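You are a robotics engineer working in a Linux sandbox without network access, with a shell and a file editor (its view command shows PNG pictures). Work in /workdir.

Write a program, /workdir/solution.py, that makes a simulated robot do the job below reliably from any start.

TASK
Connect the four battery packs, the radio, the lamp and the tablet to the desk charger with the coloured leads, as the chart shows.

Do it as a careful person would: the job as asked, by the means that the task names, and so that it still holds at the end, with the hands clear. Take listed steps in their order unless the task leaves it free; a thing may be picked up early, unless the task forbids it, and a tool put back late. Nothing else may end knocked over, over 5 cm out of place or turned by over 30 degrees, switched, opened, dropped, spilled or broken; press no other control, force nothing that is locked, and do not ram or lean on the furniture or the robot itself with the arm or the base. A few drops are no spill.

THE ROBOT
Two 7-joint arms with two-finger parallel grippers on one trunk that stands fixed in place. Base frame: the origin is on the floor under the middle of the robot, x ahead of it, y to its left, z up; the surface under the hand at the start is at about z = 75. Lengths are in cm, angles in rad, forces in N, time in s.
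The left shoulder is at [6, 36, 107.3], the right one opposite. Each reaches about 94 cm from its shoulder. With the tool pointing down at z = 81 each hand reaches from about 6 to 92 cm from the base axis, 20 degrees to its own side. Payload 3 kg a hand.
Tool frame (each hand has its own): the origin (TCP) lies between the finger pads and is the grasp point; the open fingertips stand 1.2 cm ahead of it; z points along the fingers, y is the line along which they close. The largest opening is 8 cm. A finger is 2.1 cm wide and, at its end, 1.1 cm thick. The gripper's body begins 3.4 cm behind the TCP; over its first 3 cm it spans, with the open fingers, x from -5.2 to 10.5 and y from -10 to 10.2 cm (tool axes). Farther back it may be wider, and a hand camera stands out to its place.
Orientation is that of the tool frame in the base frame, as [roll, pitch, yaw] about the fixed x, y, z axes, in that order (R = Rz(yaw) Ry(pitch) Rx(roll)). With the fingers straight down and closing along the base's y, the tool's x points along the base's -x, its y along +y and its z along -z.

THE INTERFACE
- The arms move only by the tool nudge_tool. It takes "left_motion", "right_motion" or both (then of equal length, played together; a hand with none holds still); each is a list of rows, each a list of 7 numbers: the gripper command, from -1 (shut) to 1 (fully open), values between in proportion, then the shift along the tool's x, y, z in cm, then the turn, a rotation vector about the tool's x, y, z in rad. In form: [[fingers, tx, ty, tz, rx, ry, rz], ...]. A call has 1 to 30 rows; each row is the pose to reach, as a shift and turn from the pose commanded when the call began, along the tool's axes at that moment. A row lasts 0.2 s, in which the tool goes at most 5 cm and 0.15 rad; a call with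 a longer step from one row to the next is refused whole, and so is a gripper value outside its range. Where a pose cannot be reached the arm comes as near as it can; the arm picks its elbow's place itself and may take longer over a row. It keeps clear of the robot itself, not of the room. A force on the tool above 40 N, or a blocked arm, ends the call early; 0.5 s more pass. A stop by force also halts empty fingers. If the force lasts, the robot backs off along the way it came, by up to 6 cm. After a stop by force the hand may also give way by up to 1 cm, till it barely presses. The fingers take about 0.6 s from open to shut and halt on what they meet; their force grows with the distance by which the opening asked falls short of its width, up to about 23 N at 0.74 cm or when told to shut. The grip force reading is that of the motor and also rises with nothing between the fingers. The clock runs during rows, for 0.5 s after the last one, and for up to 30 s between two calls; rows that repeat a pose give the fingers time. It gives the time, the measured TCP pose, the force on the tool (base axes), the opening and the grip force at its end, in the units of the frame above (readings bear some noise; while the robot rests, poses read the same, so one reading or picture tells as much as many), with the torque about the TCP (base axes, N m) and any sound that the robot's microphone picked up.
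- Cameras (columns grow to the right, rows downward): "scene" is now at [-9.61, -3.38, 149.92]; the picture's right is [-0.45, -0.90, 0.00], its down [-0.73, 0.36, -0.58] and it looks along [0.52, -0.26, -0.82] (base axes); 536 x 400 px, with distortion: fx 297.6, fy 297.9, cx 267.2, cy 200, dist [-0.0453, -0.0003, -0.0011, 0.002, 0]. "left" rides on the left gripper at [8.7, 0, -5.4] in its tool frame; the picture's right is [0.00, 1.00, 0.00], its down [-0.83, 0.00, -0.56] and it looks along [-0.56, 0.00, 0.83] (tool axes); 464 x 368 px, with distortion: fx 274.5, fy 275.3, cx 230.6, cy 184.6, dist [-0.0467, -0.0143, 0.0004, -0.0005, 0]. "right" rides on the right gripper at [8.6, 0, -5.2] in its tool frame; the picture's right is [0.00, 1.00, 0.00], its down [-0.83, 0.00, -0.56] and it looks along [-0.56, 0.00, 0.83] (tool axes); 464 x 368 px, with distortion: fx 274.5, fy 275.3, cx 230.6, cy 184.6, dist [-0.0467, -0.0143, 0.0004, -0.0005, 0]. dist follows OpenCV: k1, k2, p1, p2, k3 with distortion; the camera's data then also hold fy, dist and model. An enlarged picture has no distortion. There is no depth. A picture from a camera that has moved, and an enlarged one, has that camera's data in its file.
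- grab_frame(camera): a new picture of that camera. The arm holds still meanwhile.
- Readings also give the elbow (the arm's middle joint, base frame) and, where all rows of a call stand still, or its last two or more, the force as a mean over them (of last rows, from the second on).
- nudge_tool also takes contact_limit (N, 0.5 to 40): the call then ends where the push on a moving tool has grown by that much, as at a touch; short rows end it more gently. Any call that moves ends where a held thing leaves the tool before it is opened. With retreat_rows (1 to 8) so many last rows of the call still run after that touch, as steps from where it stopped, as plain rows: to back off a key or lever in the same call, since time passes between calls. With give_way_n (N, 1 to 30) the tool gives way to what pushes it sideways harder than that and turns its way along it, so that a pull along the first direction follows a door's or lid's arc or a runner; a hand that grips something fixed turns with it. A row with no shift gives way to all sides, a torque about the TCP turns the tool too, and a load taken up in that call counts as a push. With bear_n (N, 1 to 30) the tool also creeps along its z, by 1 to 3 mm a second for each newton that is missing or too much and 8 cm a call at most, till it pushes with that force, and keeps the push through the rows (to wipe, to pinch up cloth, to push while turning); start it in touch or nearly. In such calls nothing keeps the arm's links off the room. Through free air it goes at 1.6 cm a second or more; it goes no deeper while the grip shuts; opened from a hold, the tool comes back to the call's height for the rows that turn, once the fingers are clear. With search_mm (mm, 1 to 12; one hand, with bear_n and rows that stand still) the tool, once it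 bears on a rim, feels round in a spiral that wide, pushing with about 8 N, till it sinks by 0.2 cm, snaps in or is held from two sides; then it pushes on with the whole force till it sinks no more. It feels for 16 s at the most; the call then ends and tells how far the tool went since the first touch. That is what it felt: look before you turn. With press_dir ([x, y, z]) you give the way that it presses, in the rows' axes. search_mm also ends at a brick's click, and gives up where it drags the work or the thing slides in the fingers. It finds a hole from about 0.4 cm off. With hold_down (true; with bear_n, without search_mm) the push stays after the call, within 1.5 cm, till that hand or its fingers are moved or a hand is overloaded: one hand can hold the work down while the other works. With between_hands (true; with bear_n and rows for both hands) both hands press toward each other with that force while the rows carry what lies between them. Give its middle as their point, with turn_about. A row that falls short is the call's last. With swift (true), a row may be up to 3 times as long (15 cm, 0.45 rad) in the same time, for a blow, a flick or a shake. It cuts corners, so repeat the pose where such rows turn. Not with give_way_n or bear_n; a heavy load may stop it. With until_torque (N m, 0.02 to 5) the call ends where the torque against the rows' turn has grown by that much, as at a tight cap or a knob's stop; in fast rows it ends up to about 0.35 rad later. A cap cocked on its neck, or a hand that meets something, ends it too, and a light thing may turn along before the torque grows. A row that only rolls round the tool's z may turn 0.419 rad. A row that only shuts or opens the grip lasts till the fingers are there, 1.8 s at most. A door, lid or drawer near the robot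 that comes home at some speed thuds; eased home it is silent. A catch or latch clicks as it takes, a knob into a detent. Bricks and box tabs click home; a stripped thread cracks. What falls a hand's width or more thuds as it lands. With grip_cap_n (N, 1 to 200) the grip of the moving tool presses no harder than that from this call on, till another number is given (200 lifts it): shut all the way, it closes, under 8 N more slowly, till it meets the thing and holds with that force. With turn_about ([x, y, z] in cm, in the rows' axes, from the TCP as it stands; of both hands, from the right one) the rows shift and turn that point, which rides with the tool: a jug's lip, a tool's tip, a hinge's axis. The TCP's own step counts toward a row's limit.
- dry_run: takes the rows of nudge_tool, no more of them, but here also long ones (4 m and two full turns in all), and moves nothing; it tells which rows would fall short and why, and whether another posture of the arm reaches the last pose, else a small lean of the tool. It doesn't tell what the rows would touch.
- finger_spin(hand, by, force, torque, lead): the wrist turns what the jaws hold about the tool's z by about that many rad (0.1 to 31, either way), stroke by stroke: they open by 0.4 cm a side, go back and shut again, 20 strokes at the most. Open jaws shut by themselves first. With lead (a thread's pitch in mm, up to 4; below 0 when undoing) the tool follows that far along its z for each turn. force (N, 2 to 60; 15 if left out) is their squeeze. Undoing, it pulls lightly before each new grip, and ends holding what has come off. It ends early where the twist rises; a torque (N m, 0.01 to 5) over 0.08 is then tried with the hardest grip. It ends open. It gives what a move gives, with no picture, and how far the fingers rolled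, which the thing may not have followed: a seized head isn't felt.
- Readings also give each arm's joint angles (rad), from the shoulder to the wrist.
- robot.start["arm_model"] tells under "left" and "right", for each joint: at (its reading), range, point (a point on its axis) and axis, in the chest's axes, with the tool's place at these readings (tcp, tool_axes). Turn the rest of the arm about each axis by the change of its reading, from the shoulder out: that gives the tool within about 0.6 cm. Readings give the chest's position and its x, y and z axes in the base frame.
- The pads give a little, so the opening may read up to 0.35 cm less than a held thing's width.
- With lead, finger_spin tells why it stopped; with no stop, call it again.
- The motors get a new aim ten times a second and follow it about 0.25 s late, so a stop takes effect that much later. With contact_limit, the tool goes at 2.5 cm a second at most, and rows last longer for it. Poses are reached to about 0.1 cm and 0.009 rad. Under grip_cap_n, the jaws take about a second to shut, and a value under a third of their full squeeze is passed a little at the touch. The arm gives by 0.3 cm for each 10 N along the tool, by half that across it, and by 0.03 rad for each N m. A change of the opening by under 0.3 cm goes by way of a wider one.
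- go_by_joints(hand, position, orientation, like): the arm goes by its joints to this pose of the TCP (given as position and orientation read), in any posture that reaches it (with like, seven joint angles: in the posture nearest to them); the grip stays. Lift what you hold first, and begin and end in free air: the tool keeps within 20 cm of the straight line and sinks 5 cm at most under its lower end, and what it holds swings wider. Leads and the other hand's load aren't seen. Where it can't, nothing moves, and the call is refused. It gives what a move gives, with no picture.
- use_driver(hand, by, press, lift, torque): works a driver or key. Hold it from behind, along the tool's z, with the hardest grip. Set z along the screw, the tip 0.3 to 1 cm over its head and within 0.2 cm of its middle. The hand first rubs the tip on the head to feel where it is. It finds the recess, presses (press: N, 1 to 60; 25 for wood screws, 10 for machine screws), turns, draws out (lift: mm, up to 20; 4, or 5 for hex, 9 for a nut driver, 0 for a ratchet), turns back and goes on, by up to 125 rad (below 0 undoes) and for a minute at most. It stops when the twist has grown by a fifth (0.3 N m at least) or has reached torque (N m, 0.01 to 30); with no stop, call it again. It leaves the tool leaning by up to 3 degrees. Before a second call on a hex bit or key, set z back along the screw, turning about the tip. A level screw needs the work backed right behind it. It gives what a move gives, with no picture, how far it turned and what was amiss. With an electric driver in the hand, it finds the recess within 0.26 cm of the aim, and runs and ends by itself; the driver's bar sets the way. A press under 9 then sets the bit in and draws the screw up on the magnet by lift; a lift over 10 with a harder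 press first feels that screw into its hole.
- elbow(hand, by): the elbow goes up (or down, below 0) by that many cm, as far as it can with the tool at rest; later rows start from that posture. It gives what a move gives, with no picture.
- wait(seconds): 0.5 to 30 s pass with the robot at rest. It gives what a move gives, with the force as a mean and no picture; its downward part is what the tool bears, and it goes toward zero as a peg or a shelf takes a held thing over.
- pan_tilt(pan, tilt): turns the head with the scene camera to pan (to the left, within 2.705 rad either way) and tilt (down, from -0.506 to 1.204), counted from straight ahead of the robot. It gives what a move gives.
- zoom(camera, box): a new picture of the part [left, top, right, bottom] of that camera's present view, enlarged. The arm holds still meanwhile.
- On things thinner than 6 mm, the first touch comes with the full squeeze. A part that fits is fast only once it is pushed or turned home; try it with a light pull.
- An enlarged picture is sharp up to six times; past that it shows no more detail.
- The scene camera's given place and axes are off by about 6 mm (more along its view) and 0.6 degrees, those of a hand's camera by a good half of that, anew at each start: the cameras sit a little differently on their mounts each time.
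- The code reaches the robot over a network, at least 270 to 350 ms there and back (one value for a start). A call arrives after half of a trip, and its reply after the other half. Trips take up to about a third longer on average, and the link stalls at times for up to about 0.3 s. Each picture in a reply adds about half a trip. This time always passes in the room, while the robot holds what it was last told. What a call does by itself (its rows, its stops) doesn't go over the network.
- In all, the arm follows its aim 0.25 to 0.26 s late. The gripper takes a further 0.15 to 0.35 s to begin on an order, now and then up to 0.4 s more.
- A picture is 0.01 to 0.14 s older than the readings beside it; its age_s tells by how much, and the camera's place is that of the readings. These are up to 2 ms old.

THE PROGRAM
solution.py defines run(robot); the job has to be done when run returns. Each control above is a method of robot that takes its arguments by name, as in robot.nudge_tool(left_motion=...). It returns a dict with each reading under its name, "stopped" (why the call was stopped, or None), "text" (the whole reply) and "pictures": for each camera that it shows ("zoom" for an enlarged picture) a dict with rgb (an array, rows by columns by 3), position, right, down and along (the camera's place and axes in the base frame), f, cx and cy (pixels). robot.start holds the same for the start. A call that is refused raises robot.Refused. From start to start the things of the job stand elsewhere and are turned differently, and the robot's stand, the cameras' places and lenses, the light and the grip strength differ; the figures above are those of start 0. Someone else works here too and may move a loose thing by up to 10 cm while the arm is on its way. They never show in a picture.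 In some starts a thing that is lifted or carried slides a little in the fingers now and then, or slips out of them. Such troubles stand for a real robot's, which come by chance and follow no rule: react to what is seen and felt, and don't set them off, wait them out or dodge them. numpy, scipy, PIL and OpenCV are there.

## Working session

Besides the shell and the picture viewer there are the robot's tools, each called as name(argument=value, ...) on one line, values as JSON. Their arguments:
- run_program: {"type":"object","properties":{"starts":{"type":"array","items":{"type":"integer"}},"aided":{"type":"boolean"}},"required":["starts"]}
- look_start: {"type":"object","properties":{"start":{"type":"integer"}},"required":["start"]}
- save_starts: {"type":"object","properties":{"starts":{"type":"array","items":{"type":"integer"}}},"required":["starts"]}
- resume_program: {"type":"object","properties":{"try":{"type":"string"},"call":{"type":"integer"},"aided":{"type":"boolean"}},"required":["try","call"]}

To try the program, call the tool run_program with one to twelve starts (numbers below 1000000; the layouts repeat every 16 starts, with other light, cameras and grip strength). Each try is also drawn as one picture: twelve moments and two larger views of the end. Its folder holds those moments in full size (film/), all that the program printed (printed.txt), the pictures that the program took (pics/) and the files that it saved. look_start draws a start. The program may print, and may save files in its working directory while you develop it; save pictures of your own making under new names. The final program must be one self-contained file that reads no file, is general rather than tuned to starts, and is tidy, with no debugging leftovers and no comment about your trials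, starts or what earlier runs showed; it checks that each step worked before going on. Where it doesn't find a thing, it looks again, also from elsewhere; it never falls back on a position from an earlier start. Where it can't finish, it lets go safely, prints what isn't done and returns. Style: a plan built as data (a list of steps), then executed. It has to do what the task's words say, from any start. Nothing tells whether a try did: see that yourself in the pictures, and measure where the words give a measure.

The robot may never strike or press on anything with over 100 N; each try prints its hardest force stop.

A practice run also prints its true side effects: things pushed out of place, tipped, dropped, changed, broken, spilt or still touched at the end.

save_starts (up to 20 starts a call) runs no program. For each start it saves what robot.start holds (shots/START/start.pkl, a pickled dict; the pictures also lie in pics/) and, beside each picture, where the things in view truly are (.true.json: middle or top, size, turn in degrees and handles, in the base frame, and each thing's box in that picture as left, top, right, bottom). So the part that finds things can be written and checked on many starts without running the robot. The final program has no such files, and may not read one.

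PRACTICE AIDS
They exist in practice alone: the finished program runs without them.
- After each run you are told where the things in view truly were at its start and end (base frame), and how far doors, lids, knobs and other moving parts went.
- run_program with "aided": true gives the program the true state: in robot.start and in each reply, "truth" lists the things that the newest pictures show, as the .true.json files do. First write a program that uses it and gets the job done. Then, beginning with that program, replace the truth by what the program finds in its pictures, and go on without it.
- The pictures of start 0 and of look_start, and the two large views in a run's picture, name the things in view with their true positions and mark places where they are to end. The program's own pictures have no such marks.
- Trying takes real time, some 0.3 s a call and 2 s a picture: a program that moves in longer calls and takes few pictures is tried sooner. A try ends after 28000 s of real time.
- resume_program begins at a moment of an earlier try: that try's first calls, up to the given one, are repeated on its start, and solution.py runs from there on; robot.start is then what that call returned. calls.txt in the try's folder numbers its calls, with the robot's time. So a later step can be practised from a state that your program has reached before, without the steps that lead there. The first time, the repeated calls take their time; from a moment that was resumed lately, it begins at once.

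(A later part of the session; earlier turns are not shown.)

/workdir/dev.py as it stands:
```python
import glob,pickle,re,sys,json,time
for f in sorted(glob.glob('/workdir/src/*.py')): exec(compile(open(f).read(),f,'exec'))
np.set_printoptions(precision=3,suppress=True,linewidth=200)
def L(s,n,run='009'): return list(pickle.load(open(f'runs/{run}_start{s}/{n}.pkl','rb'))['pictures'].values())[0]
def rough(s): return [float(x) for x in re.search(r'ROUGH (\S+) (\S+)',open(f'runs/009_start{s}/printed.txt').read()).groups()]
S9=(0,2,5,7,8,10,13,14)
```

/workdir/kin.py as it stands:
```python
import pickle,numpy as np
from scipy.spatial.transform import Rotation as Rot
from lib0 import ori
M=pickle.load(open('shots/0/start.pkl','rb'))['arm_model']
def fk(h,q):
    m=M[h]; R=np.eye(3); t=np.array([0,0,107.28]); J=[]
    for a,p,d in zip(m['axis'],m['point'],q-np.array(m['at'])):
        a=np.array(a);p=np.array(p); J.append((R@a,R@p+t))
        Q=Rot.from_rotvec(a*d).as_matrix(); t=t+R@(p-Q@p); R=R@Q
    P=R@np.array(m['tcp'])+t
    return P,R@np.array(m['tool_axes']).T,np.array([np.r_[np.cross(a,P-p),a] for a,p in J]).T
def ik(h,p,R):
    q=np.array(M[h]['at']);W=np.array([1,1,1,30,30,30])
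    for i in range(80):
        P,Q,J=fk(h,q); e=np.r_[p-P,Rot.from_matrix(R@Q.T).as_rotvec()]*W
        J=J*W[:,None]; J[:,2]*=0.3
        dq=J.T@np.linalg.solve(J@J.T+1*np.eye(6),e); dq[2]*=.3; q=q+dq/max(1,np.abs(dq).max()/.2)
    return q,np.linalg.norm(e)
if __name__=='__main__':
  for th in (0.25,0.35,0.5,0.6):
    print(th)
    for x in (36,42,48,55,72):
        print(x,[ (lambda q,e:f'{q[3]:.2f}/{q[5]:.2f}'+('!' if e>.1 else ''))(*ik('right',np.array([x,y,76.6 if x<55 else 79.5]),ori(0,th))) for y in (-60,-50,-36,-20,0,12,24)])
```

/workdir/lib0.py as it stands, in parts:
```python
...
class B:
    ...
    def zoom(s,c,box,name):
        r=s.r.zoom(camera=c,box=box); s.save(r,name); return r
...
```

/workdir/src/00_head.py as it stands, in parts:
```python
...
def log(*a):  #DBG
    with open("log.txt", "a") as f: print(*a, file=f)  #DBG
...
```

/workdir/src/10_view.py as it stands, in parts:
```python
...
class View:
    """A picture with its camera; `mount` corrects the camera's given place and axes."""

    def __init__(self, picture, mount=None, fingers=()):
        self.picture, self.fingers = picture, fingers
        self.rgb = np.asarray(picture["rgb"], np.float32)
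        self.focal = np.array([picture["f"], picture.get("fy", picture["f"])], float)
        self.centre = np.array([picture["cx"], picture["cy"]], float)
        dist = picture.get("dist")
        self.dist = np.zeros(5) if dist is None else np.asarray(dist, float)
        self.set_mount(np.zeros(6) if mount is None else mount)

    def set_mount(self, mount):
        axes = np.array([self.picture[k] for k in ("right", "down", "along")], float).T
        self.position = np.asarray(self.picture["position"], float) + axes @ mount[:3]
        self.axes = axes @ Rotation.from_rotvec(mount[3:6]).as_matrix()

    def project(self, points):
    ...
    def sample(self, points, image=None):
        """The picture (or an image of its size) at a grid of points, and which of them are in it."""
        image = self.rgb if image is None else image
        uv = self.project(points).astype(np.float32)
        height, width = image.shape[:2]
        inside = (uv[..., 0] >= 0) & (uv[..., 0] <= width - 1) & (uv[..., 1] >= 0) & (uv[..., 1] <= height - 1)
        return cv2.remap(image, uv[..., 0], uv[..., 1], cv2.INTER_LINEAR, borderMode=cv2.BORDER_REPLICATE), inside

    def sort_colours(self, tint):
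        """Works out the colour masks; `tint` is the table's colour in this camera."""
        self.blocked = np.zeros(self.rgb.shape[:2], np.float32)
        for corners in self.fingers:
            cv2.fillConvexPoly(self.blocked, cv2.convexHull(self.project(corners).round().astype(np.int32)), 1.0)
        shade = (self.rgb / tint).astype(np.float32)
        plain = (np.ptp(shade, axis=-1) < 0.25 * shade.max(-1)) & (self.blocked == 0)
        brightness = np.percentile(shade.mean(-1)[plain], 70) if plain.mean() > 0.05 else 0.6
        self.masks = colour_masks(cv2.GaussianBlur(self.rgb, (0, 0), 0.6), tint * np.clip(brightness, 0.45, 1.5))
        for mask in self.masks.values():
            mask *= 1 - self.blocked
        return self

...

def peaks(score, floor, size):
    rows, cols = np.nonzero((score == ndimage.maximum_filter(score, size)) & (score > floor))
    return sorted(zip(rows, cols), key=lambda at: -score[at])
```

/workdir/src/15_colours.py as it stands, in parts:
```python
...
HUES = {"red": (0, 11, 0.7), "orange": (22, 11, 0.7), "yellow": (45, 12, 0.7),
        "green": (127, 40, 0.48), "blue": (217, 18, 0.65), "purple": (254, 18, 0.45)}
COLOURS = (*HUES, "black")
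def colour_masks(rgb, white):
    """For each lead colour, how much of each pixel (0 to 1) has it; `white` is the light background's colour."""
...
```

View /workdir/view/a.png

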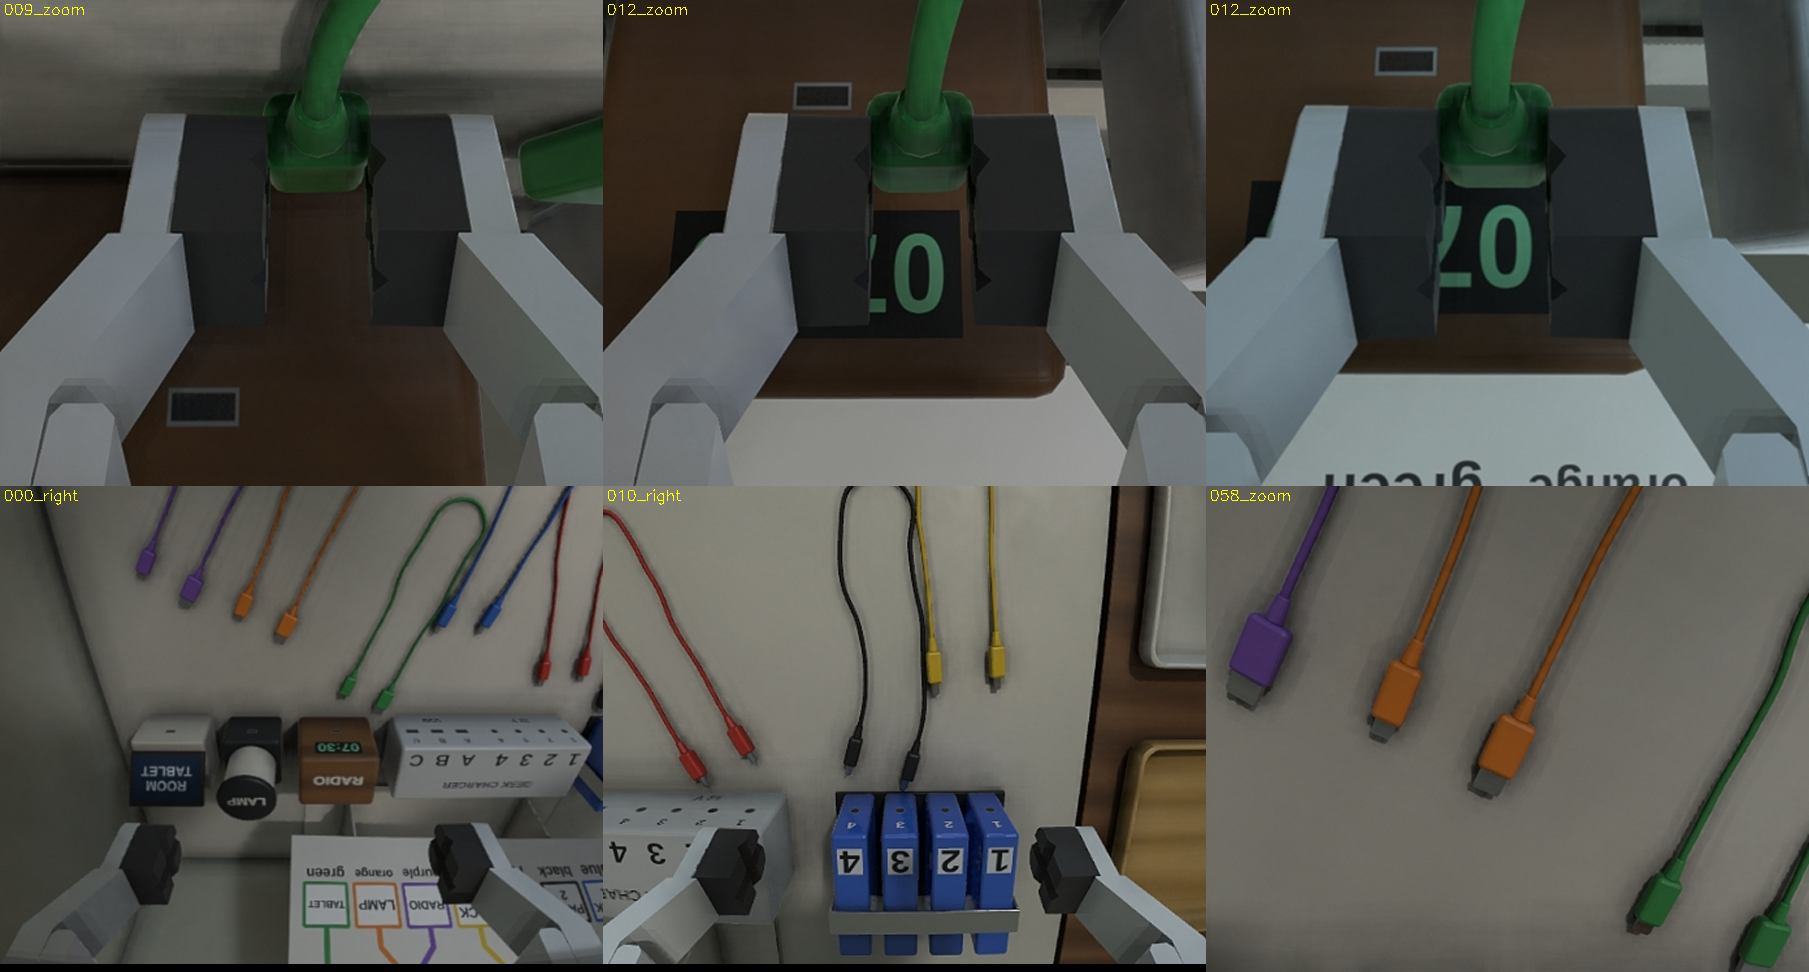

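```bash
cd /workdir && python - <<'E'
from dev import *
ims=[]
for s in (0,3,6,13):
    p=pickle.load(open(f'runs/010_start{s}/chart.pkl','rb')); ims.append(p['rgb'][::-1,::-1,::-1])
    print([l for l in open(f'runs/010_start{s}/log.txt') if l.startswith(('[','{','None'))][:2])
cv2.imwrite('view/a.png',cv2.resize(np.vstack([np.hstack(ims[:2]),np.hstack(ims[2:])]),None,fx=1.5,fy=1.5))
E
sed -n 1,20p runs/010_start13/log.txt | cut -c1-220
```

```text
['[56.8  -1.03 75.  ]\n', "{'red': ('port 4', 'pack 3'), 'orange': ('port A', 'lamp'), 'yellow': ('port 3', 'pack 4'), 'green': ('port C', 'tablet'), 'blue': ('port 2', 'pack 1'), 'purple': ('port B', 'radio'), 'black': ('port 1', 'pack 2')}\n"]
['[61.95 15.08 75.  ]\n', 'None\n']
['[61.93  3.85 75.  ]\n', "{'red': ('port 4', 'pack 3'), 'orange': ('port A', 'lamp'), 'yellow': ('port 3', 'pack 4'), 'green': ('port C', 'tablet'), 'blue': ('port 2', 'pack 1'), 'purple': ('port B', 'radio'), 'black': ('port 1', 'pack 2')}\n"]
['[76.2   9.26 75.  ]\n', "{'red': ('port 4', 'pack 3'), 'orange': ('port A', 'lamp'), 'yellow': ('port 3', 'pack 4'), 'green': ('port C', 'tablet'), 'blue': ('port 2', 'pack 1'), 'purple': ('port B', 'radio'), 'black': ('port 1', 'pack 2')}\n"]
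    4s run [ 29.76  47.85 107.91] [-0. -0.  0.] err [-0.24 -0.15 -0.09] F [0.3, -0.4, 0.5] w 8.02 q [0.0, -1.0, -0.4, 2.8, -0.4, 1.3, -0.1]  
    6s run [ 42.07 -15.04 112.  ] [ 0.  0. -0.] err [ 0.07 -0.04  0.  ] F [0.3, -0.3, -0.4] w 7.98 q [0.2, -0.5, 0.3, 2.4, 0.1, 1.2, 0.4]  
[76.2   9.26 75.  ]
    9s run [ 64.1  -18.69 117.  ] [ 0.  -0.   0.4] err [-0.1   0.05  0.  ] F [0.2, 1.0, -0.5] w 7.98 q [0.1, -0.1, 0.3, 2.0, -0.1, 0.8, 0.4]  
{'red': ('port 4', 'pack 3'), 'orange': ('port A', 'lamp'), 'yellow': ('port 3', 'pack 4'), 'green': ('port C', 'tablet'), 'blue': ('port 2', 'pack 1'), 'purple': ('port B', 'radio'), 'black': ('port 1', 'pack 2')}
    13s run [64.32  9.33 97.88] [-0. -0. -0.] err [ 0.12  0.07 -0.12] F [0.9, -0.1, 0.0] w 7.98 q [0.4, 0.7, 0.4, 1.3, -0.3, 1.2, 0.8]  
    15s run [71.23  9.39 93.  ] [-0.   -0.   -0.05] err [-5.75  0.13  4.08] F [0.2, -0.3, 0.3] w 7.98 q [0.5, 1.2, 0.3, 0.4, -0.3, 1.5, 0.7]  ['right hand out of reach, approached as far as the arm can: row 3 (row 3: the
    18s run [73.35  2.97 87.78] [0.5  0.25 0.4 ] err [-0.23 -0.2   0.04] F [-0.1, -0.3, -0.4] w 7.98 q [0.1, 0.9, 0.5, 1.5, -0.2, 0.4, 0.1]  
    22s run [75.75  1.61 88.58] [-0.5  -0.14  0.1 ] err [-0.54 -0.06 -0.09] F [0.4, -0.2, -0.2] w 7.98 q [0.5, 1.3, 0.0, 0.5, -0.2, 1.4, 1.1]  ['right hand out of reach, approached as far as the arm can: row 11 (row 11: 
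    25s run [ 71.57 -10.71  87.87] [ 0.   -0.    0.45] err [0.1  0.03 0.06] F [-0.5, 0.4, 0.5] w 7.98 q [0.5, 0.6, -0.1, 1.9, -0.4, 0.2, 0.8]  
    28s run [ 76.54 -16.22  88.73] [0.7 0.2 0.1] err [ 0.01 -0.09  0.06] F [1.0, 0.2, -0.1] w 7.98 q [-0.1, 0.8, 0.5, 1.4, -0.1, 1.0, -0.4]  
    32s run [ 76.83 -17.96  88.57] [-0.7  -0.25  0.11] err [-0.02  0.01  0.02] F [0.3, -0.6, -1.0] w 7.98 q [0.3, 0.9, -0.0, 1.2, -0.2, 1.2, 1.1]  
    36s run [ 72.56 -27.84  88.39] [ 0.3 -0.2  0.3] err [0.09 0.01 0.17] F [0.8, -0.6, 0.1] w 7.98 q [0.0, 0.5, 0.1, 2.0, -0.5, 0.4, 0.2]  
    38s run [ 72.17 -38.79  88.07] [-0.1  -0.15  0.41] err [0.07 0.12 0.14] F [-0.2, 0.6, -0.6] w 7.98 q [0.0, 0.5, -0.1, 2.0, -0.5, 0.2, 0.5]  
    41s run [ 75.23 -42.05  88.88] [-0.6  0.   0.1] err [ 0.09 -0.04  0.01] F [0.4, -0.7, 0.4] w 7.98 q [-0.1, 0.6, 0.0, 1.7, -0.1, 0.7, 0.6]  
    43s run [ 74.73 -43.68  88.53] [-0.3  -0.25  0.2 ] err [-0.01 -0.01  0.15] F [0.2, 0.2, 1.0] w 7.98 q [-0.0, 0.6, -0.1, 1.7, -0.4, 0.7, 0.5]  
calibrate [-0.1   0.07 -0.14 -1.28 -4.48 -0.95] sd [0.03 0.04 0.02 0.04 0.03 0.05] res [0.01 0.02 0.89]
sockets {'pack': 5, 'port': 4, 'usb': 3, 'radio': 1, 'lamp': 1, 'tablet': 1} [2, 2, 3, 3, 2, 3, 3, 3, 4, 5, 4, 3, 2, 3, 3] [0.78, 0.8, 0.89, 0.9, 0.35, 0.99, 0.94, 0.95, 0.93, 1.36, 1.02, 1.02, 0.86, 0.93, 0.81]
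calibrate [-0.1   0.07 -0.14 -1.32 -4.73 -0.95] sd [0.03 0.04 0.02 0.04 0.03 0.05] res [0.01 0.02 0.05]
sockets {'pack': 4, 'port': 4, 'usb': 3, 'radio': 1, 'lamp': 1, 'tablet': 1} [2, 2, 3, 3, 3, 3, 3, 4, 5, 4, 3, 2, 3, 3] [0.77, 0.77, 0.86, 0.89, 0.95, 0.9, 0.92, 0.92, 1.35, 1.01, 1.04, 0.89, 1.01, 0.8]
```

View /workdir/view/a.png

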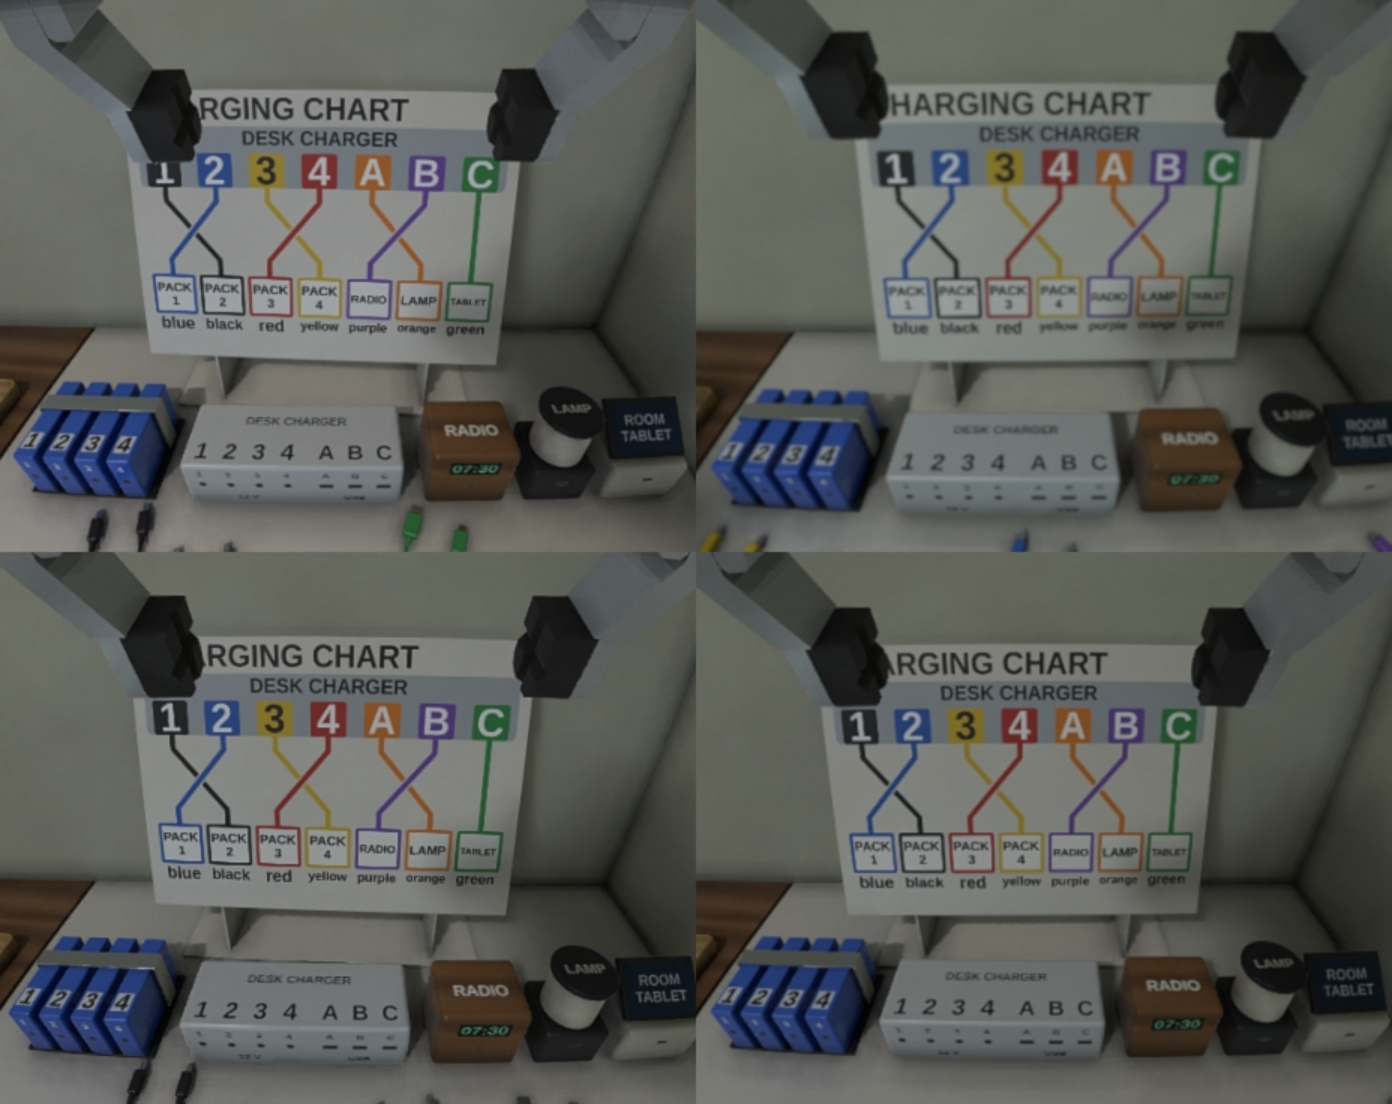

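```bash
cd /workdir && python - <<'E'
from kin import *
np.set_printoptions(precision=2,suppress=True)
m=M['right']; print(np.array(m['point']),np.array(m['axis']),m['range'],m['tcp'],m['at'])
for q4 in (0.2,0.4,0.47,0.6,0.8,1.0):
    q=np.array(m['at']); q[3]=q4; q[5]=1.5
    P,R,J=fk('right',q); W=P-21*R[:,2]-np.array([6,-36,107.3]); h=W@R[:,2]; rho=np.sqrt(W@W-h*h); print(q4,np.hypot(rho-8.8,h))
E
grep -h "out of reach" runs/010_start13/log.txt | head -2; sed -n 1,12p runs/015_start0/calls.txt | cut -c1-250; grep -h "search\|RESULT" runs/015_start16/log.txt | head -0; grep -B1 "RESULT" runs/015_start16/log.txt | cut -c1-420 | head -12
```

```text
[[  6.   -36.     0.  ]
 [  6.   -36.     0.  ]
 [ -9.19 -31.65  27.37]
 [ -2.28 -33.49  31.49]
 [ 33.79 -43.35  19.47]
 [ 33.79 -43.35  19.47]
 [ 42.27 -45.69   8.78]] [[ 0.    0.    1.  ]
 [ 0.28  0.96  0.  ]
 [-0.48  0.14  0.87]
 [ 0.26  0.97 -0.01]
 [ 0.84 -0.23 -0.5 ]
 [ 0.27  0.96  0.  ]
 [ 0.    0.   -1.  ]] [[-2.86234, 2.86234], [-1.72788, 1.72788], [-2.86234, 2.86234], [0.10472, 3.03687], [-2.86234, 2.86234], [-0.57596, 3.12414], [-3.64774, 2.07694]] [42.27, -45.69, -1.22] [-0.27873, -0.5236, 0.01658, 2.61677, 0.0096, 1.04807, -0.26965]
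0.2 71.28414502487216
0.4 71.90552934500198
0.47 71.95486142508535
0.6 71.81470551012336
0.8 71.01260461715054
1.0 69.5074560265945
    15s run [71.23  9.39 93.  ] [-0.   -0.   -0.05] err [-5.75  0.13  4.08] F [0.2, -0.3, 0.3] w 7.98 q [0.5, 1.2, 0.3, 0.4, -0.3, 1.5, 0.7]  ['right hand out of reach, approached as far as the arm can: row 3 (row 3: the arm is stretched; short by 3.4 cm and 0.017 rad)']
    22s run [75.75  1.61 88.58] [-0.5  -0.14  0.1 ] err [-0.54 -0.06 -0.09] F [0.4, -0.2, -0.2] w 7.98 q [0.5, 1.3, 0.0, 0.5, -0.2, 1.4, 1.1]  ['right hand out of reach, approached as far as the arm can: row 11 (row 11: the arm is stretched; short by 0.3 cm and 0.105 rad)']
1 4.1 s nudge_tool
2 7.5 s nudge_tool
3 10.0 s nudge_tool
4 13.1 s nudge_tool
5 14.3 s nudge_tool
6 16.6 s nudge_tool
7 16.9 s zoom
8 19.3 s nudge_tool
9 19.6 s zoom
10 23.2 s nudge_tool
11 27.2 s nudge_tool
12 28.5 s nudge_tool
    36s insert [ 54.09 -60.33  79.82] [-0.11  0.12  0.54] err [-1.19 -0.08  0.02] F [-0.7, 0.3, -0.4] w 1.16 q [0.3, 0.6, -0.6, 2.2, 2.2, 0.3, -2.2] stopped in row 15 (right hand): the force on the tool change ['heard: snap']
RESULT (1, 0.12, 0.11) direct ['snap'] -0.4 after ['snap'] [-0.4  -0.    0.01]
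--
    69s insert [ 53.66 -60.45  79.84] [-0.08  0.13  0.54] err [ 0.21 -0.04  0.09] F [-7.7, -0.5, 0.6] w 1.15 q [0.3, 0.6, -0.7, 2.3, 2.1, 0.3, -2.2]  ['the right tool went since the first touch: [0.19, -0.04, 0.11]']
RESULT (1, 0.14, 0.08) direct [] -1.04 after [] [-0.83 -0.07  0.01]
--
    103s insert [ 53.86 -59.93  80.06] [-0.14  0.16  0.55] err [0.23 0.35 0.27] F [-8.0, 0.6, -1.1] w 1.18 q [0.4, 0.6, -0.7, 2.2, 2.2, 0.3, -2.2]  ['the right tool went since the first touch: [0.23, 0.33, 0.28]']
RESULT (1, 0.09, 0.14) direct [] -0.87 after [] [-0.64  0.29  0.26]
--
    127s insert [ 54.89 -59.98  79.89] [-0.1   0.05  0.56] err [0.97 0.17 0.16] F [-0.3, -0.3, 0.1] w 1.18 q [0.3, 0.6, -0.7, 2.2, 2.1, 0.4, -2.1] stopped in row 3 (right hand): it sank and bears again, or i ['the right tool went since the first touch: [0.97, 0.11, 0.17]']
RESULT (1, 0.06, 0.19) direct [] -0.59 after [] [0.43 0.44 0.1 ]
--
```

```bash
cd /workdir && cp -r src src_old && cat > src/00_head.py <<'E'
"""Connects the packs, the radio, the lamp and the tablet to the desk charger, as the chart shows.

The right hand's camera finds the sockets, reads the chart and finds the plugs. The plan is a list of
steps, one for each plug. Lengths are in cm, angles in rad, and places are in the base frame.
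"""

import itertools
import re
from collections import namedtuple

import cv2
import numpy as np
from scipy import ndimage
from scipy.optimize import least_squares
from scipy.spatial.transform import Rotation
import pickle, time, traceback, sys  #DBG
np.set_printoptions(precision=2, suppress=True, linewidth=200)  #DBG
PICS = []  #DBG
def log(*a):  #DBG
    with open("log.txt", "a") as f: print(*a, file=f)  #DBG
def keep(name, thing):  #DBG
    with open(name + ".pkl", "wb") as f: pickle.dump(thing, f)  #DBG
def log_picture(v):  #DBG
    PICS.append(({k: x for k, x in v.picture.items() if k != "rgb"}, v.mount, v.hidden)); keep("pics", PICS)  #DBG
    log("    PIC", len(PICS) - 1, traceback.extract_stack()[-3].name)  #DBG
def log_move(h, options):  #DBG
    r = h.reply; s = h.side; h.calls = getattr(h, "calls", 0) + 1  #DBG
    who = [f.name for f in traceback.extract_stack()[:-2] if f.name not in ("move", "shift", "play", "follow", "travel")][-1]  #DBG
    extra = [l[:200] for l in r["text"].split("\n") if not l.startswith(("left_", "right_", "chest", "head ", "head_", "time_s", "stopped in", "stops so")) and "allow a turn" not in l]  #DBG
    e = Rotation.from_matrix(h.rotation @ np.diag([-1., 1, -1])).as_euler("ZXY") * [1, -1, -1]  #DBG
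    log(f"    {r['time_s']:.0f}s {who}", h.position, e, "err", h.position - h.aim[0], "F", h.force.round(1).tolist(), "w", h.width, "q", np.round(r[s + "_joint angles"], 1).tolist(), (r["stopped"] or "")[:110], extra or "")  #DBG
E
cat > src/02_const.py <<'E'
PORTS = ("port 1", "port 2", "port 3", "port 4", "port A", "port B", "port C")
DEVICES = ("pack 1", "pack 2", "pack 3", "pack 4", "radio", "lamp", "tablet")
PLUG_FOR = {**dict.fromkeys(PORTS[:4] + DEVICES[:4], "round"),
            **dict.fromkeys(PORTS[4:], "flat"), **dict.fromkeys(DEVICES[4:], "small")}
TABLE = 75.0
FORWARD, LEFT, UP = np.eye(3)


class Trouble(Exception):
    """Something didn't work out as it should."""
E
cat > src/05_arm.py <<'E'
# ---------------------------------------------------------------- arm

CAMERA_IN_TOOL = np.array([8.65, 0.0, -5.3])
CAMERA_AXES_IN_TOOL = np.array([[0, 1, 0], [-0.827, 0, -0.5625], [-0.5625, 0, 0.827]]).T
PAD_HALF_WIDTH, PAD_REACH, FINGER_THICKNESS = 1.05, 1.2, 1.2


def grid(xs, ys, zs):
    """All points with these coordinates; an argument that is a single number gives no axis."""
    return np.squeeze(np.stack(np.meshgrid(xs, ys, zs, indexing="ij"), -1))


def attitude(yaw=0.0, pitch=0.0, roll=0.0):
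    """Fingers down, pointing forward by `pitch` and to the right by `roll`, the camera facing `yaw`."""
    angles = np.stack(np.broadcast_arrays(yaw, -roll, -pitch), -1)
    return Rotation.from_euler("ZXY", angles).as_matrix() @ np.diag([-1.0, 1, -1])


def heading(yaw):
    return np.stack([np.cos(yaw), np.sin(yaw), np.zeros_like(yaw)], -1)


def angle_between(first, second):
    return Rotation.from_matrix(first.T @ second).magnitude()


def poses_along(start, waypoints, step):
    """Poses on straight lines through waypoints, each a position or a (position, rotation) pair."""
    poses = [start]
    for waypoint in waypoints:
        origin, axes = poses[-1]
        end, rotation = waypoint if isinstance(waypoint, tuple) else (waypoint, axes)
        shift, turn = np.asarray(end, float) - origin, Rotation.from_matrix(axes.T @ rotation).as_rotvec()
        count = int(max(1, np.ceil(np.linalg.norm(shift) / step), np.ceil(np.linalg.norm(turn) / 0.1)))
        poses += [(origin + shift * k, axes @ Rotation.from_rotvec(turn * k).as_matrix())
                  for k in np.arange(1, count + 1) / count]
    return poses[1:]


def pose_to_see(target, distance, rotation):
    """The hand's pose from which its camera has the target in the picture's middle."""
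    return target - rotation @ (CAMERA_IN_TOOL + distance * CAMERA_AXES_IN_TOOL[:, 2]), rotation


class Hand:
    """One arm, moved by poses in the base frame."""

    def __init__(self, robot, side):
        self.robot, self.side = robot, side
        self.mount = np.zeros(6)
        self.take(robot.start)
        self.aim = self.position, self.rotation
        self.opening = self.width if self.width > 2 else 0.0
        self.sounds = []

    def take(self, reply):
        self.reply = reply
        self.position = np.array(reply[self.side + "_position"], float)
        self.rotation = Rotation.from_euler("xyz", reply[self.side + "_orientation"]).as_matrix()
        self.width = reply[self.side + "_grip_width"]
        self.force = np.array(reply[self.side + "_contact_force"], float)
        self.joints = np.array(reply[self.side + "_joint angles"], float)

    def play(self, poses, **options):
        """One call through the given poses; true if it ran to its end."""
        start, axes = self.aim
        rows = [[min(1.0, self.opening / 4 - 1), *map(float, axes.T @ (position - start)),
                 *map(float, Rotation.from_matrix(axes.T @ rotation).as_rotvec())] for position, rotation in poses]
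        self.take(self.robot.nudge_tool(**{self.side + "_motion": rows}, **options))
        self.sounds += re.findall(r"heard: (.*)", self.reply["text"])
        self.aim = poses[-1]
        log_move(self, options)  #DBG
        astray = np.linalg.norm(self.position - self.aim[0]) > 0.6 or angle_between(self.rotation, self.aim[1]) > 0.05
        if self.reply["stopped"] or astray or "search_mm" in options:
            self.aim = self.position, self.rotation
        return not (self.reply["stopped"] or astray)

    def follow(self, poses, opening=None, rest=1, **options):
        """Goes through the poses and stays at the last one for `rest` rows; true if it got there."""
        if opening is not None:
            self.opening = float(opening)
        poses = poses + poses[-1:] * rest
        self.sounds = []
        return all(self.play(poses[first:first + 30], **options) for first in range(0, len(poses), 30))

    def move(self, *waypoints, step=3.0, **options):
        return self.follow(poses_along(self.aim, waypoints, step), **options)

    def shift(self, by, **options):
        return self.move(self.aim[0] + np.asarray(by, float), **options)

    def grip(self, opening):
        self.move(self.aim[0], opening=opening, rest=4)

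    def fingers(self):
        """The corners of both pads and both fingers' shanks, in the base frame."""
        inner = self.width / 2
        pad = grid([-1.1, 1.1], [inner, inner + 1.45], [-1.3, 1.25]).reshape(-1, 3)
        shank = np.r_[grid([-1.1, 1.1], [inner + 0.5, inner + 1.5], 0).reshape(-1, 3),
                      grid([-1.3, 1.3], [inner + 0.5, inner + 4.2], -3.5).reshape(-1, 3)]
        return [self.position + (part * (1, side, 1)) @ self.rotation.T for part in (pad, shank) for side in (1, -1)]

    def picture(self, target=None, span=None):
        """A picture from the hand's camera: all of it, or enlarged to `span` cm around a target."""
        if target is None:
            picture = self.robot.grab_frame(camera=self.side)["pictures"][self.side]
        else:
            lens = self.robot.start["pictures"][self.side]
            size = np.array(lens["rgb"].shape[1::-1], float)
            seen = ((target - self.position) @ self.rotation - CAMERA_IN_TOOL) @ CAMERA_AXES_IN_TOOL
            half = size / 2 * np.clip(span * lens["f"] / seen[2] / size[0], 1 / 6, 1)
            middle = np.clip(seen[:2] / seen[2] * lens["f"] + (lens["cx"], lens["cy"]), half, size - half)
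            box = [int(edge) for edge in (*(middle - half), *(middle + half))]
            picture = self.robot.zoom(camera=self.side, box=box)["pictures"]["zoom"]
        view = View(picture, self.mount, self.fingers())
        log_picture(view)  #DBG
        return view
E
python - <<'E'
s=open('/workdir/src/10_view.py').read()
s=s.replace('''    """A picture with its camera; `mount` corrects the camera's given place and axes."""

    def __init__(self, picture, mount=None, fingers=()):
        self.picture, self.fingers = picture, fingers
''','''    """A picture with its camera; `mount` corrects its given place and axes, `hidden` are hulls to ignore."""

    def __init__(self, picture, mount, hidden):
        self.picture, self.hidden = picture, hidden
''').replace("self.set_mount(np.zeros(6) if mount is None else mount)","self.set_mount(mount)")
s=s.replace('''    def set_mount(self, mount):
''','''    def set_mount(self, mount):
        self.mount = mount  #DBG
''')
a=s.index("    def sort_colours"); b=s.index("def peaks")
s=s[:a]+'''    def mask_of(self, hulls):
        mask = np.zeros(self.rgb.shape[:2], np.float32)
        for corners in hulls:
            if ((corners - self.position) @ self.axes[:, 2]).min() > 1:
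                cv2.fillConvexPoly(mask, cv2.convexHull(self.project(corners).round().astype(np.int32)), 1.0)
        return mask

    def sort_colours(self, tint, table):
        """Works out the colour masks; `tint` is the table's colour in this camera, `table` are points on it."""
        self.blocked = self.mask_of(self.hidden)
        shade, seen = self.sample(table)
        shade = shade[seen & (self.sample(table, self.blocked)[0] == 0)] / tint
        brightness = np.percentile(shade.min(-1), 70) if len(shade) > 20 else 0.7
        white = tint * np.clip(brightness, 0.3, 2.0)
        self.masks = colour_masks(cv2.GaussianBlur(self.rgb, (0, 0), 0.6), white)
        for mask in self.masks.values():
            mask *= 1 - self.blocked
        self.coloured = sum(self.masks[colour] for colour in HUES)
        return self

    def others(self, colour):
        """Where leads of another colour are; black ones are left out, as shadows look like them."""
        return np.minimum(self.coloured - (0 if colour == "black" else self.masks[colour]), 1)

    def covered(self, colour):
        """Where something of this colour may be hidden."""
        return np.maximum(self.others(colour), self.blocked)


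'''+s[b:]
open('/workdir/src/10_view.py','w').write(s)
E
cat > src/30_plugs.py <<'E'
# ---------------------------------------------------------------- plugs

# length, width and height of the body, length of the metal tip
PLUG_SIZES = {"round": (2.4, 1.1, 1.1, 0.9), "flat": (2.3, 1.6, 0.9, 0.95), "small": (2.3, 1.3, 0.9, 0.7)}
BOOT_LENGTH, CABLE_RADIUS, BODY_ROUNDING = 0.95, 0.2, 0.2
MAP_STEP = 0.1

# how far a plug's pose may be off before a picture: along, aside, up, roll, pitch, yaw
LYING = np.array([1.0, 1.0, 0.1, 0.06, 0.05, 0.5])
LEANING = np.array([1.0, 1.0, 0.5, 0.15, 0.2, 0.5])
HELD = np.array([0.25, 0.04, 0.4, 0.02, 0.2, 0.02])
SEATED = np.array([0.6, 0.1, 0.05, 0.03, 0.03, 0.05])


class Plug:
    """A plug's pose: `front` is the middle of its body's front, the first of its `axes` points along the tip."""

    def __init__(self, colour, kind, front, axes):
        self.colour, self.kind, self.front, self.axes, self.match = colour, kind, front, axes, 0.0
        self.length, self.width, self.height, self.tip = PLUG_SIZES[kind]
        self.yaw = np.arctan2(axes[1, 0], axes[0, 0])
        self.middle = self.point(-self.length / 2)
    def __repr__(self):  #DBG
        return f"{self.colour} {self.kind} {self.front} ypr {Rotation.from_matrix(self.axes).as_euler('ZYX')} m{self.match:.2f}"  #DBG

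    def point(self, along):
        return self.front + along * self.axes[:, 0]

    def at(self, front, axes):
        return Plug(self.colour, self.kind, front, axes)

    def moved(self, by):
        return self.at(self.front + self.axes @ by[:3], self.axes @ Rotation.from_rotvec(by[3:]).as_matrix())

    def seen_from(self, position, rotation):
        """The plug in the frame of a hand with this pose."""
        return self.at((self.front - position) @ rotation, rotation.T @ self.axes)

    def carried_by(self, position, rotation):
        """A held plug in the base frame, for this pose of the hand."""
        return self.at(position + rotation @ self.front, rotation @ self.axes)

    def hand_pose(self, front, axes):
        """The pose of the hand that puts a held plug there."""
        rotation = axes @ self.axes.T
        return front - rotation @ self.front, rotation

    def corners(self, margin=0.0):
        half = np.array([self.length, self.width, self.height]) / 2 + margin
        return self.middle + grid(*np.outer(half, [-1, 1])).reshape(-1, 3) @ self.axes.T

    def parts(self):
        """Body, boot and the cable's beginning, each as the points of a convex core and a radius around it."""
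        ring = np.roll(heading(np.arange(8) * np.pi / 4), 1, -1) @ self.axes.T
        rear, end = self.point(-self.length), self.point(-self.length - BOOT_LENGTH)
        return [(self.corners(-BODY_ROUNDING), BODY_ROUNDING), (np.r_[rear + 0.38 * ring, end + 0.26 * ring], 0.0),
                (np.array([end, end - self.axes[:, 0]]), CABLE_RADIUS)]


def level(yaw=0.0, pitch=0.0, roll=0.0):
    """The axes of a plug that was level and pointed ahead, after the hand has turned it by these angles."""
    return attitude(yaw, pitch, roll) @ attitude().T


def hull_distance(points, corners):
    """Signed distance of plane points from the convex hull of `corners`."""
    start = corners[cv2.convexHull(corners.astype(np.float32), returnPoints=False)[:, 0]]
    ex, ey = (np.roll(start, -1, 0) - start).T[..., None]
    dx, dy = points[:, 0] - start[:, :1], points[:, 1] - start[:, 1:]
    along = np.clip((dx * ex + dy * ey) / (ex * ex + ey * ey + 1e-9), 0, 1)
    distance = np.sqrt(((dx - along * ex) ** 2 + (dy - along * ey) ** 2).min(0))
    side = dx * ey - dy * ex
    return np.where((side < 0).all(0) | (side > 0).all(0), -distance, distance)


class Outline:
    """What a picture shows within `reach` of a plug, on a plane through it that faces the camera."""

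    STEP = 0.06

    def __init__(self, view, plug, reach):
        self.eye, self.centre = view.position, plug.middle
        self.sight = (self.centre - self.eye) / np.linalg.norm(self.centre - self.eye)
        across = np.cross(view.axes[:, 1], self.sight)
        across /= np.linalg.norm(across)
        self.plane = np.array([across, np.cross(self.sight, across)])
        solid = np.concatenate([self.flatten(core)[0] for core, _ in plug.parts()[:2]])
        spans = [np.arange(low - reach - 0.2, high + reach + 0.2, self.STEP) for low, high in zip(solid.min(0), solid.max(0))]
        flat = np.stack(np.meshgrid(*spans, indexing="ij"), -1)
        own, seen = view.sample(self.centre + flat @ self.plane, view.masks[plug.colour])
        hidden = view.sample(self.centre + flat @ self.plane, view.covered(plug.colour))[0]
        if plug.colour == "black":
            own = ndimage.grey_closing(own, 7)
        self.points, usable = flat.reshape(-1, 2), (seen & (hidden < 0.3)).ravel()
        distance = self.distance(plug, 2)
        self.visible = usable[distance < 0].mean()
        cable, scale = self.flatten(np.array([plug.point(-plug.length - BOOT_LENGTH - more) for more in (0.4, 2.5)]))
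        usable &= (distance < reach) & ((hull_distance(self.points, cable) > 0.45 * scale) | (distance < -0.1))
        self.points, self.own = self.points[usable], own.ravel()[usable]

    def flatten(self, points):
        rays = points - self.eye
        scale = (self.centre - self.eye) @ self.sight / (rays @ self.sight)
        return rays @ self.plane.T * scale[:, None], scale.mean()

    def distance(self, plug, count=3):
        flat = [(*self.flatten(core), radius) for core, radius in plug.parts()[:count]]
        return np.min([hull_distance(self.points, core) - radius * scale for core, scale, radius in flat], 0)


def fit_plug(prior, views, spread):
    """The pose that matches the plug's outline in the pictures best; `spread` is how far `prior` may be off."""
    by = np.zeros(6)
    for reach, softness in ((0.7, 0.16), (0.45, 0.09), (0.3, 0.06)):
        plug = prior.moved(by)
        outlines = [Outline(view, plug, reach) for view in views]
        if min(len(outline.own) for outline in outlines) < 80:
            return plug
        own = np.concatenate([outline.own for outline in outlines])
        distance, *nudged = [np.concatenate([outline.distance(pose) for outline in outlines])
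                             for pose in [plug] + [prior.moved(by + nudge) for nudge in 0.02 * np.eye(6)]]
        slope, weight, change = (np.array(nudged) - distance).T / 0.02, 6 * softness, np.zeros(6)
        for _ in range(6):
            edge = np.tanh((distance + slope @ change) / softness)
            jacobian = slope * (0.5 * (edge * edge - 1) / softness)[:, None]
            change -= np.linalg.solve(weight * jacobian.T @ jacobian + np.diag(spread ** -2.0),
                                      weight * jacobian.T @ (0.5 - 0.5 * edge - own) + (by + change) / spread ** 2)
            change = np.clip(change, -reach, reach)
        by += change
    plug = prior.moved(by)
    overlaps = [np.array([0.5 - 0.5 * np.tanh(outline.distance(plug) / softness), outline.own]) for outline in outlines]
    plug.match = min(pair.min(0).sum() / (pair.max(0).sum() + 1e-6) for pair in overlaps)
    plug.match *= min(1, 0.4 + max(outline.visible for outline in outlines))
    return plug


def plug_filters(yaw):
    """Averaging kernels for the two halves of a plug's body, its boot, and the places that it leaves free."""
    span = np.arange(-26, 27) * MAP_STEP
    x, y = np.meshgrid(span, span, indexing="ij")
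    along, aside = x * np.cos(yaw) + y * np.sin(yaw), np.abs(y * np.cos(yaw) - x * np.sin(yaw))
    zones = ((0, 1.0, 0, 0.46), (-1.0, 0, 0, 0.46), (-2.5, -1.4, 0, 0.2), (1.6, 2.3, 0, 0.46), (-2.4, -1.7, 0.55, 0.9))
    masks = [(along > a) & (along <= b) & (aside >= c) & (aside < d) for a, b, c, d in zones]
    return [(mask / mask.sum()).astype(np.float32).ravel() for mask in masks]


PLUG_YAWS = np.arange(-18, 18) * np.pi / 18
PLUG_FILTERS = np.array([plug_filters(yaw) for yaw in PLUG_YAWS]).transpose(1, 2, 0)


def find_plugs(view, colour, kinds, table):
    """The plugs of that colour that lie on `table`, a grid of points MAP_STEP apart; the best match first."""
    own, seen = view.sample(table + 0.6 * UP, view.masks[colour])
    if colour == "black":
        own = ndimage.grey_closing(own, 4)
    own = np.pad(own * seen, 26)
    filled = np.maximum(own, 0.5 * np.pad(view.sample(table + 0.6 * UP, view.covered(colour))[0] * seen, 26))
    solid = ndimage.uniform_filter(own, 9)[26:-26:2, 26:-26:2]
    spots = 2 * np.argwhere(solid > 0.45)[np.argsort(-solid[solid > 0.45])[:2000]]
    if not len(spots):
        return []
    own, filled = (np.array([image[i:i + 53, j:j + 53].ravel() for i, j in spots]) for image in (own, filled))
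    front, rear, boot, ahead, beside = PLUG_FILTERS
    score = np.minimum(filled @ front, filled @ rear) + 0.4 * filled @ boot - 0.6 * own @ ahead - 0.5 * own @ beside
    plugs, tried = [], []
    for n in np.argsort(-score.max(1)):
        middle, yaw = table[tuple(spots[n])], PLUG_YAWS[score[n].argmax()]
        if score[n].max() < 0.7 or len(tried) == 4:
            break
        if all(np.linalg.norm(middle - other) > 1.1 for other in tried):
            tried.append(middle)
            guesses = [Plug(colour, kind, middle + heading(yaw) * 1.15 + UP * PLUG_SIZES[kind][2] / 2, level(yaw))
                       for kind in kinds]
            plugs.append(max((fit_plug(guess, [view], LYING) for guess in guesses), key=lambda plug: plug.match))
            log("      cand", round(float(score[n].max()), 2), plugs[-1])  #DBG
    plugs = sorted((plug for plug in plugs if plug.match > 0.62), key=lambda plug: -plug.match)
    return [p for n, p in enumerate(plugs) if all(np.linalg.norm(p.middle - q.middle) > 0.9 for q in plugs[:n])]
E
cat > t4.py <<'E'
from dev import *
import dev; dev.log=lambda *a:None
if __name__=='__main__':
  ims=[]
  for s in (0,7,8,13) if len(sys.argv)>1 else (2,5,10,14):
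    X,Y=rough(s)
    for n in ('top0','top1','top2'):
        v=View(L(s,n),np.zeros(6),[]); T=grid(np.arange(X-24,X-.6,.1),np.arange(Y-67,Y+12,.1),75)
        im,ok=v.sample(T[::5,::5]); v.sort_colours(np.median(im[ok],0),T[::5,::5])
        t=time.time(); P=[p for c in COLOURS for p in find_plugs(v,c,('flat','small') if c in('green','orange','purple') else ('round',),T)]
        print(s,n,round(time.time()-t,1),len(P),[p.colour[:3]+p.kind[0]+'%.2f'%p.match for p in P])
        ims.append(draw(v,P,1.4)[:380])
  cv2.imwrite('view/a.png',np.vstack([np.hstack(ims[i:i+3][::-1]) for i in range(0,12,3)]))
E
cat >> dev.py <<'E'
def draw(v,plugs,k=2,gain=1.5):
    im=cv2.resize(np.clip(v.rgb*gain,0,255).astype(np.uint8)[...,::-1],None,fx=k,fy=k,interpolation=cv2.INTER_CUBIC)
    for p in plugs:
        h=cv2.convexHull(((v.project(p.corners())+.5)*k-.5).round().astype(np.int32)); cv2.polylines(im,[h],True,(255,255,255),1)
        u=(v.project(p.point(1.5))*k).astype(int); cv2.putText(im,f'{p.kind[0]}{p.match:.2f}',(int(u[0])-20,int(u[1])+8),0,.45,(0,255,255),1)
    return im
def picfile(d,n): return [f for f in sorted(glob.glob(f'runs/{d}/pics/*.png'),key=lambda f:int(f.split('/')[-1].split('_')[0])) if '/000_' not in f][n]
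def V(d,n):
    p,m,h=pickle.load(open(f'runs/{d}/pics.pkl','rb'))[n]
    return View(dict(p,rgb=cv2.imread(picfile(d,n))[...,::-1]),m,h)
E
python t4.py
```

```text
2 top0 1.7 8 ['redr0.93', 'redr0.92', 'yelr0.92', 'yelr0.92', 'blar0.93', 'blar0.93', 'blar0.68', 'blar0.65']
2 top1 4.6 9 ['redr0.94', 'redr0.93', 'oraf0.94', 'gref0.94', 'gres0.85', 'blur0.94', 'blur0.94', 'blar0.88', 'blar0.86']
2 top2 4.4 8 ['oraf0.94', 'oras0.93', 'gref0.92', 'gres0.88', 'blur0.94', 'blur0.94', 'purf0.95', 'purs0.94']
5 top0 2.6 7 ['redr0.89', 'redr0.89', 'yelr0.95', 'yelr0.93', 'blur0.89', 'blar0.88', 'blar0.85']
5 top1 4.6 10 ['redr0.91', 'redr0.90', 'oraf0.93', 'oras0.92', 'yelr0.92', 'gref0.92', 'gres0.90', 'blur0.93', 'blur0.92', 'blar0.81']
5 top2 3.5 7 ['oraf0.91', 'oras0.91', 'gres0.94', 'gref0.91', 'blur0.89', 'purf0.93', 'purs0.93']
10 top0 2.2 6 ['redr0.92', 'redr0.90', 'yelr0.92', 'yelr0.91', 'blar0.88', 'blar0.87']
10 top1 4.3 10 ['redr0.91', 'redr0.87', 'oraf0.92', 'oras0.84', 'gref0.92', 'gres0.90', 'blur0.93', 'blur0.92', 'blar0.83', 'blar0.81']
10 top2 4.9 8 ['oraf0.87', 'oraf0.86', 'gref0.91', 'gres0.91', 'blur0.92', 'blur0.90', 'purs0.93', 'purf0.92']
14 top0 2.9 7 ['redr0.91', 'redr0.91', 'yelr0.92', 'yelr0.91', 'blur0.91', 'blar0.90', 'blar0.64']
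14 top1 4.4 9 ['redr0.91', 'redr0.91', 'oraf0.93', 'gref0.92', 'gres0.91', 'blur0.93', 'blur0.93', 'blar0.89', 'blar0.86']
14 top2 4.8 8 ['oraf0.93', 'oras0.92', 'gref0.93', 'gres0.92', 'blur0.93', 'blur0.74', 'purf0.94', 'purs0.92']
```

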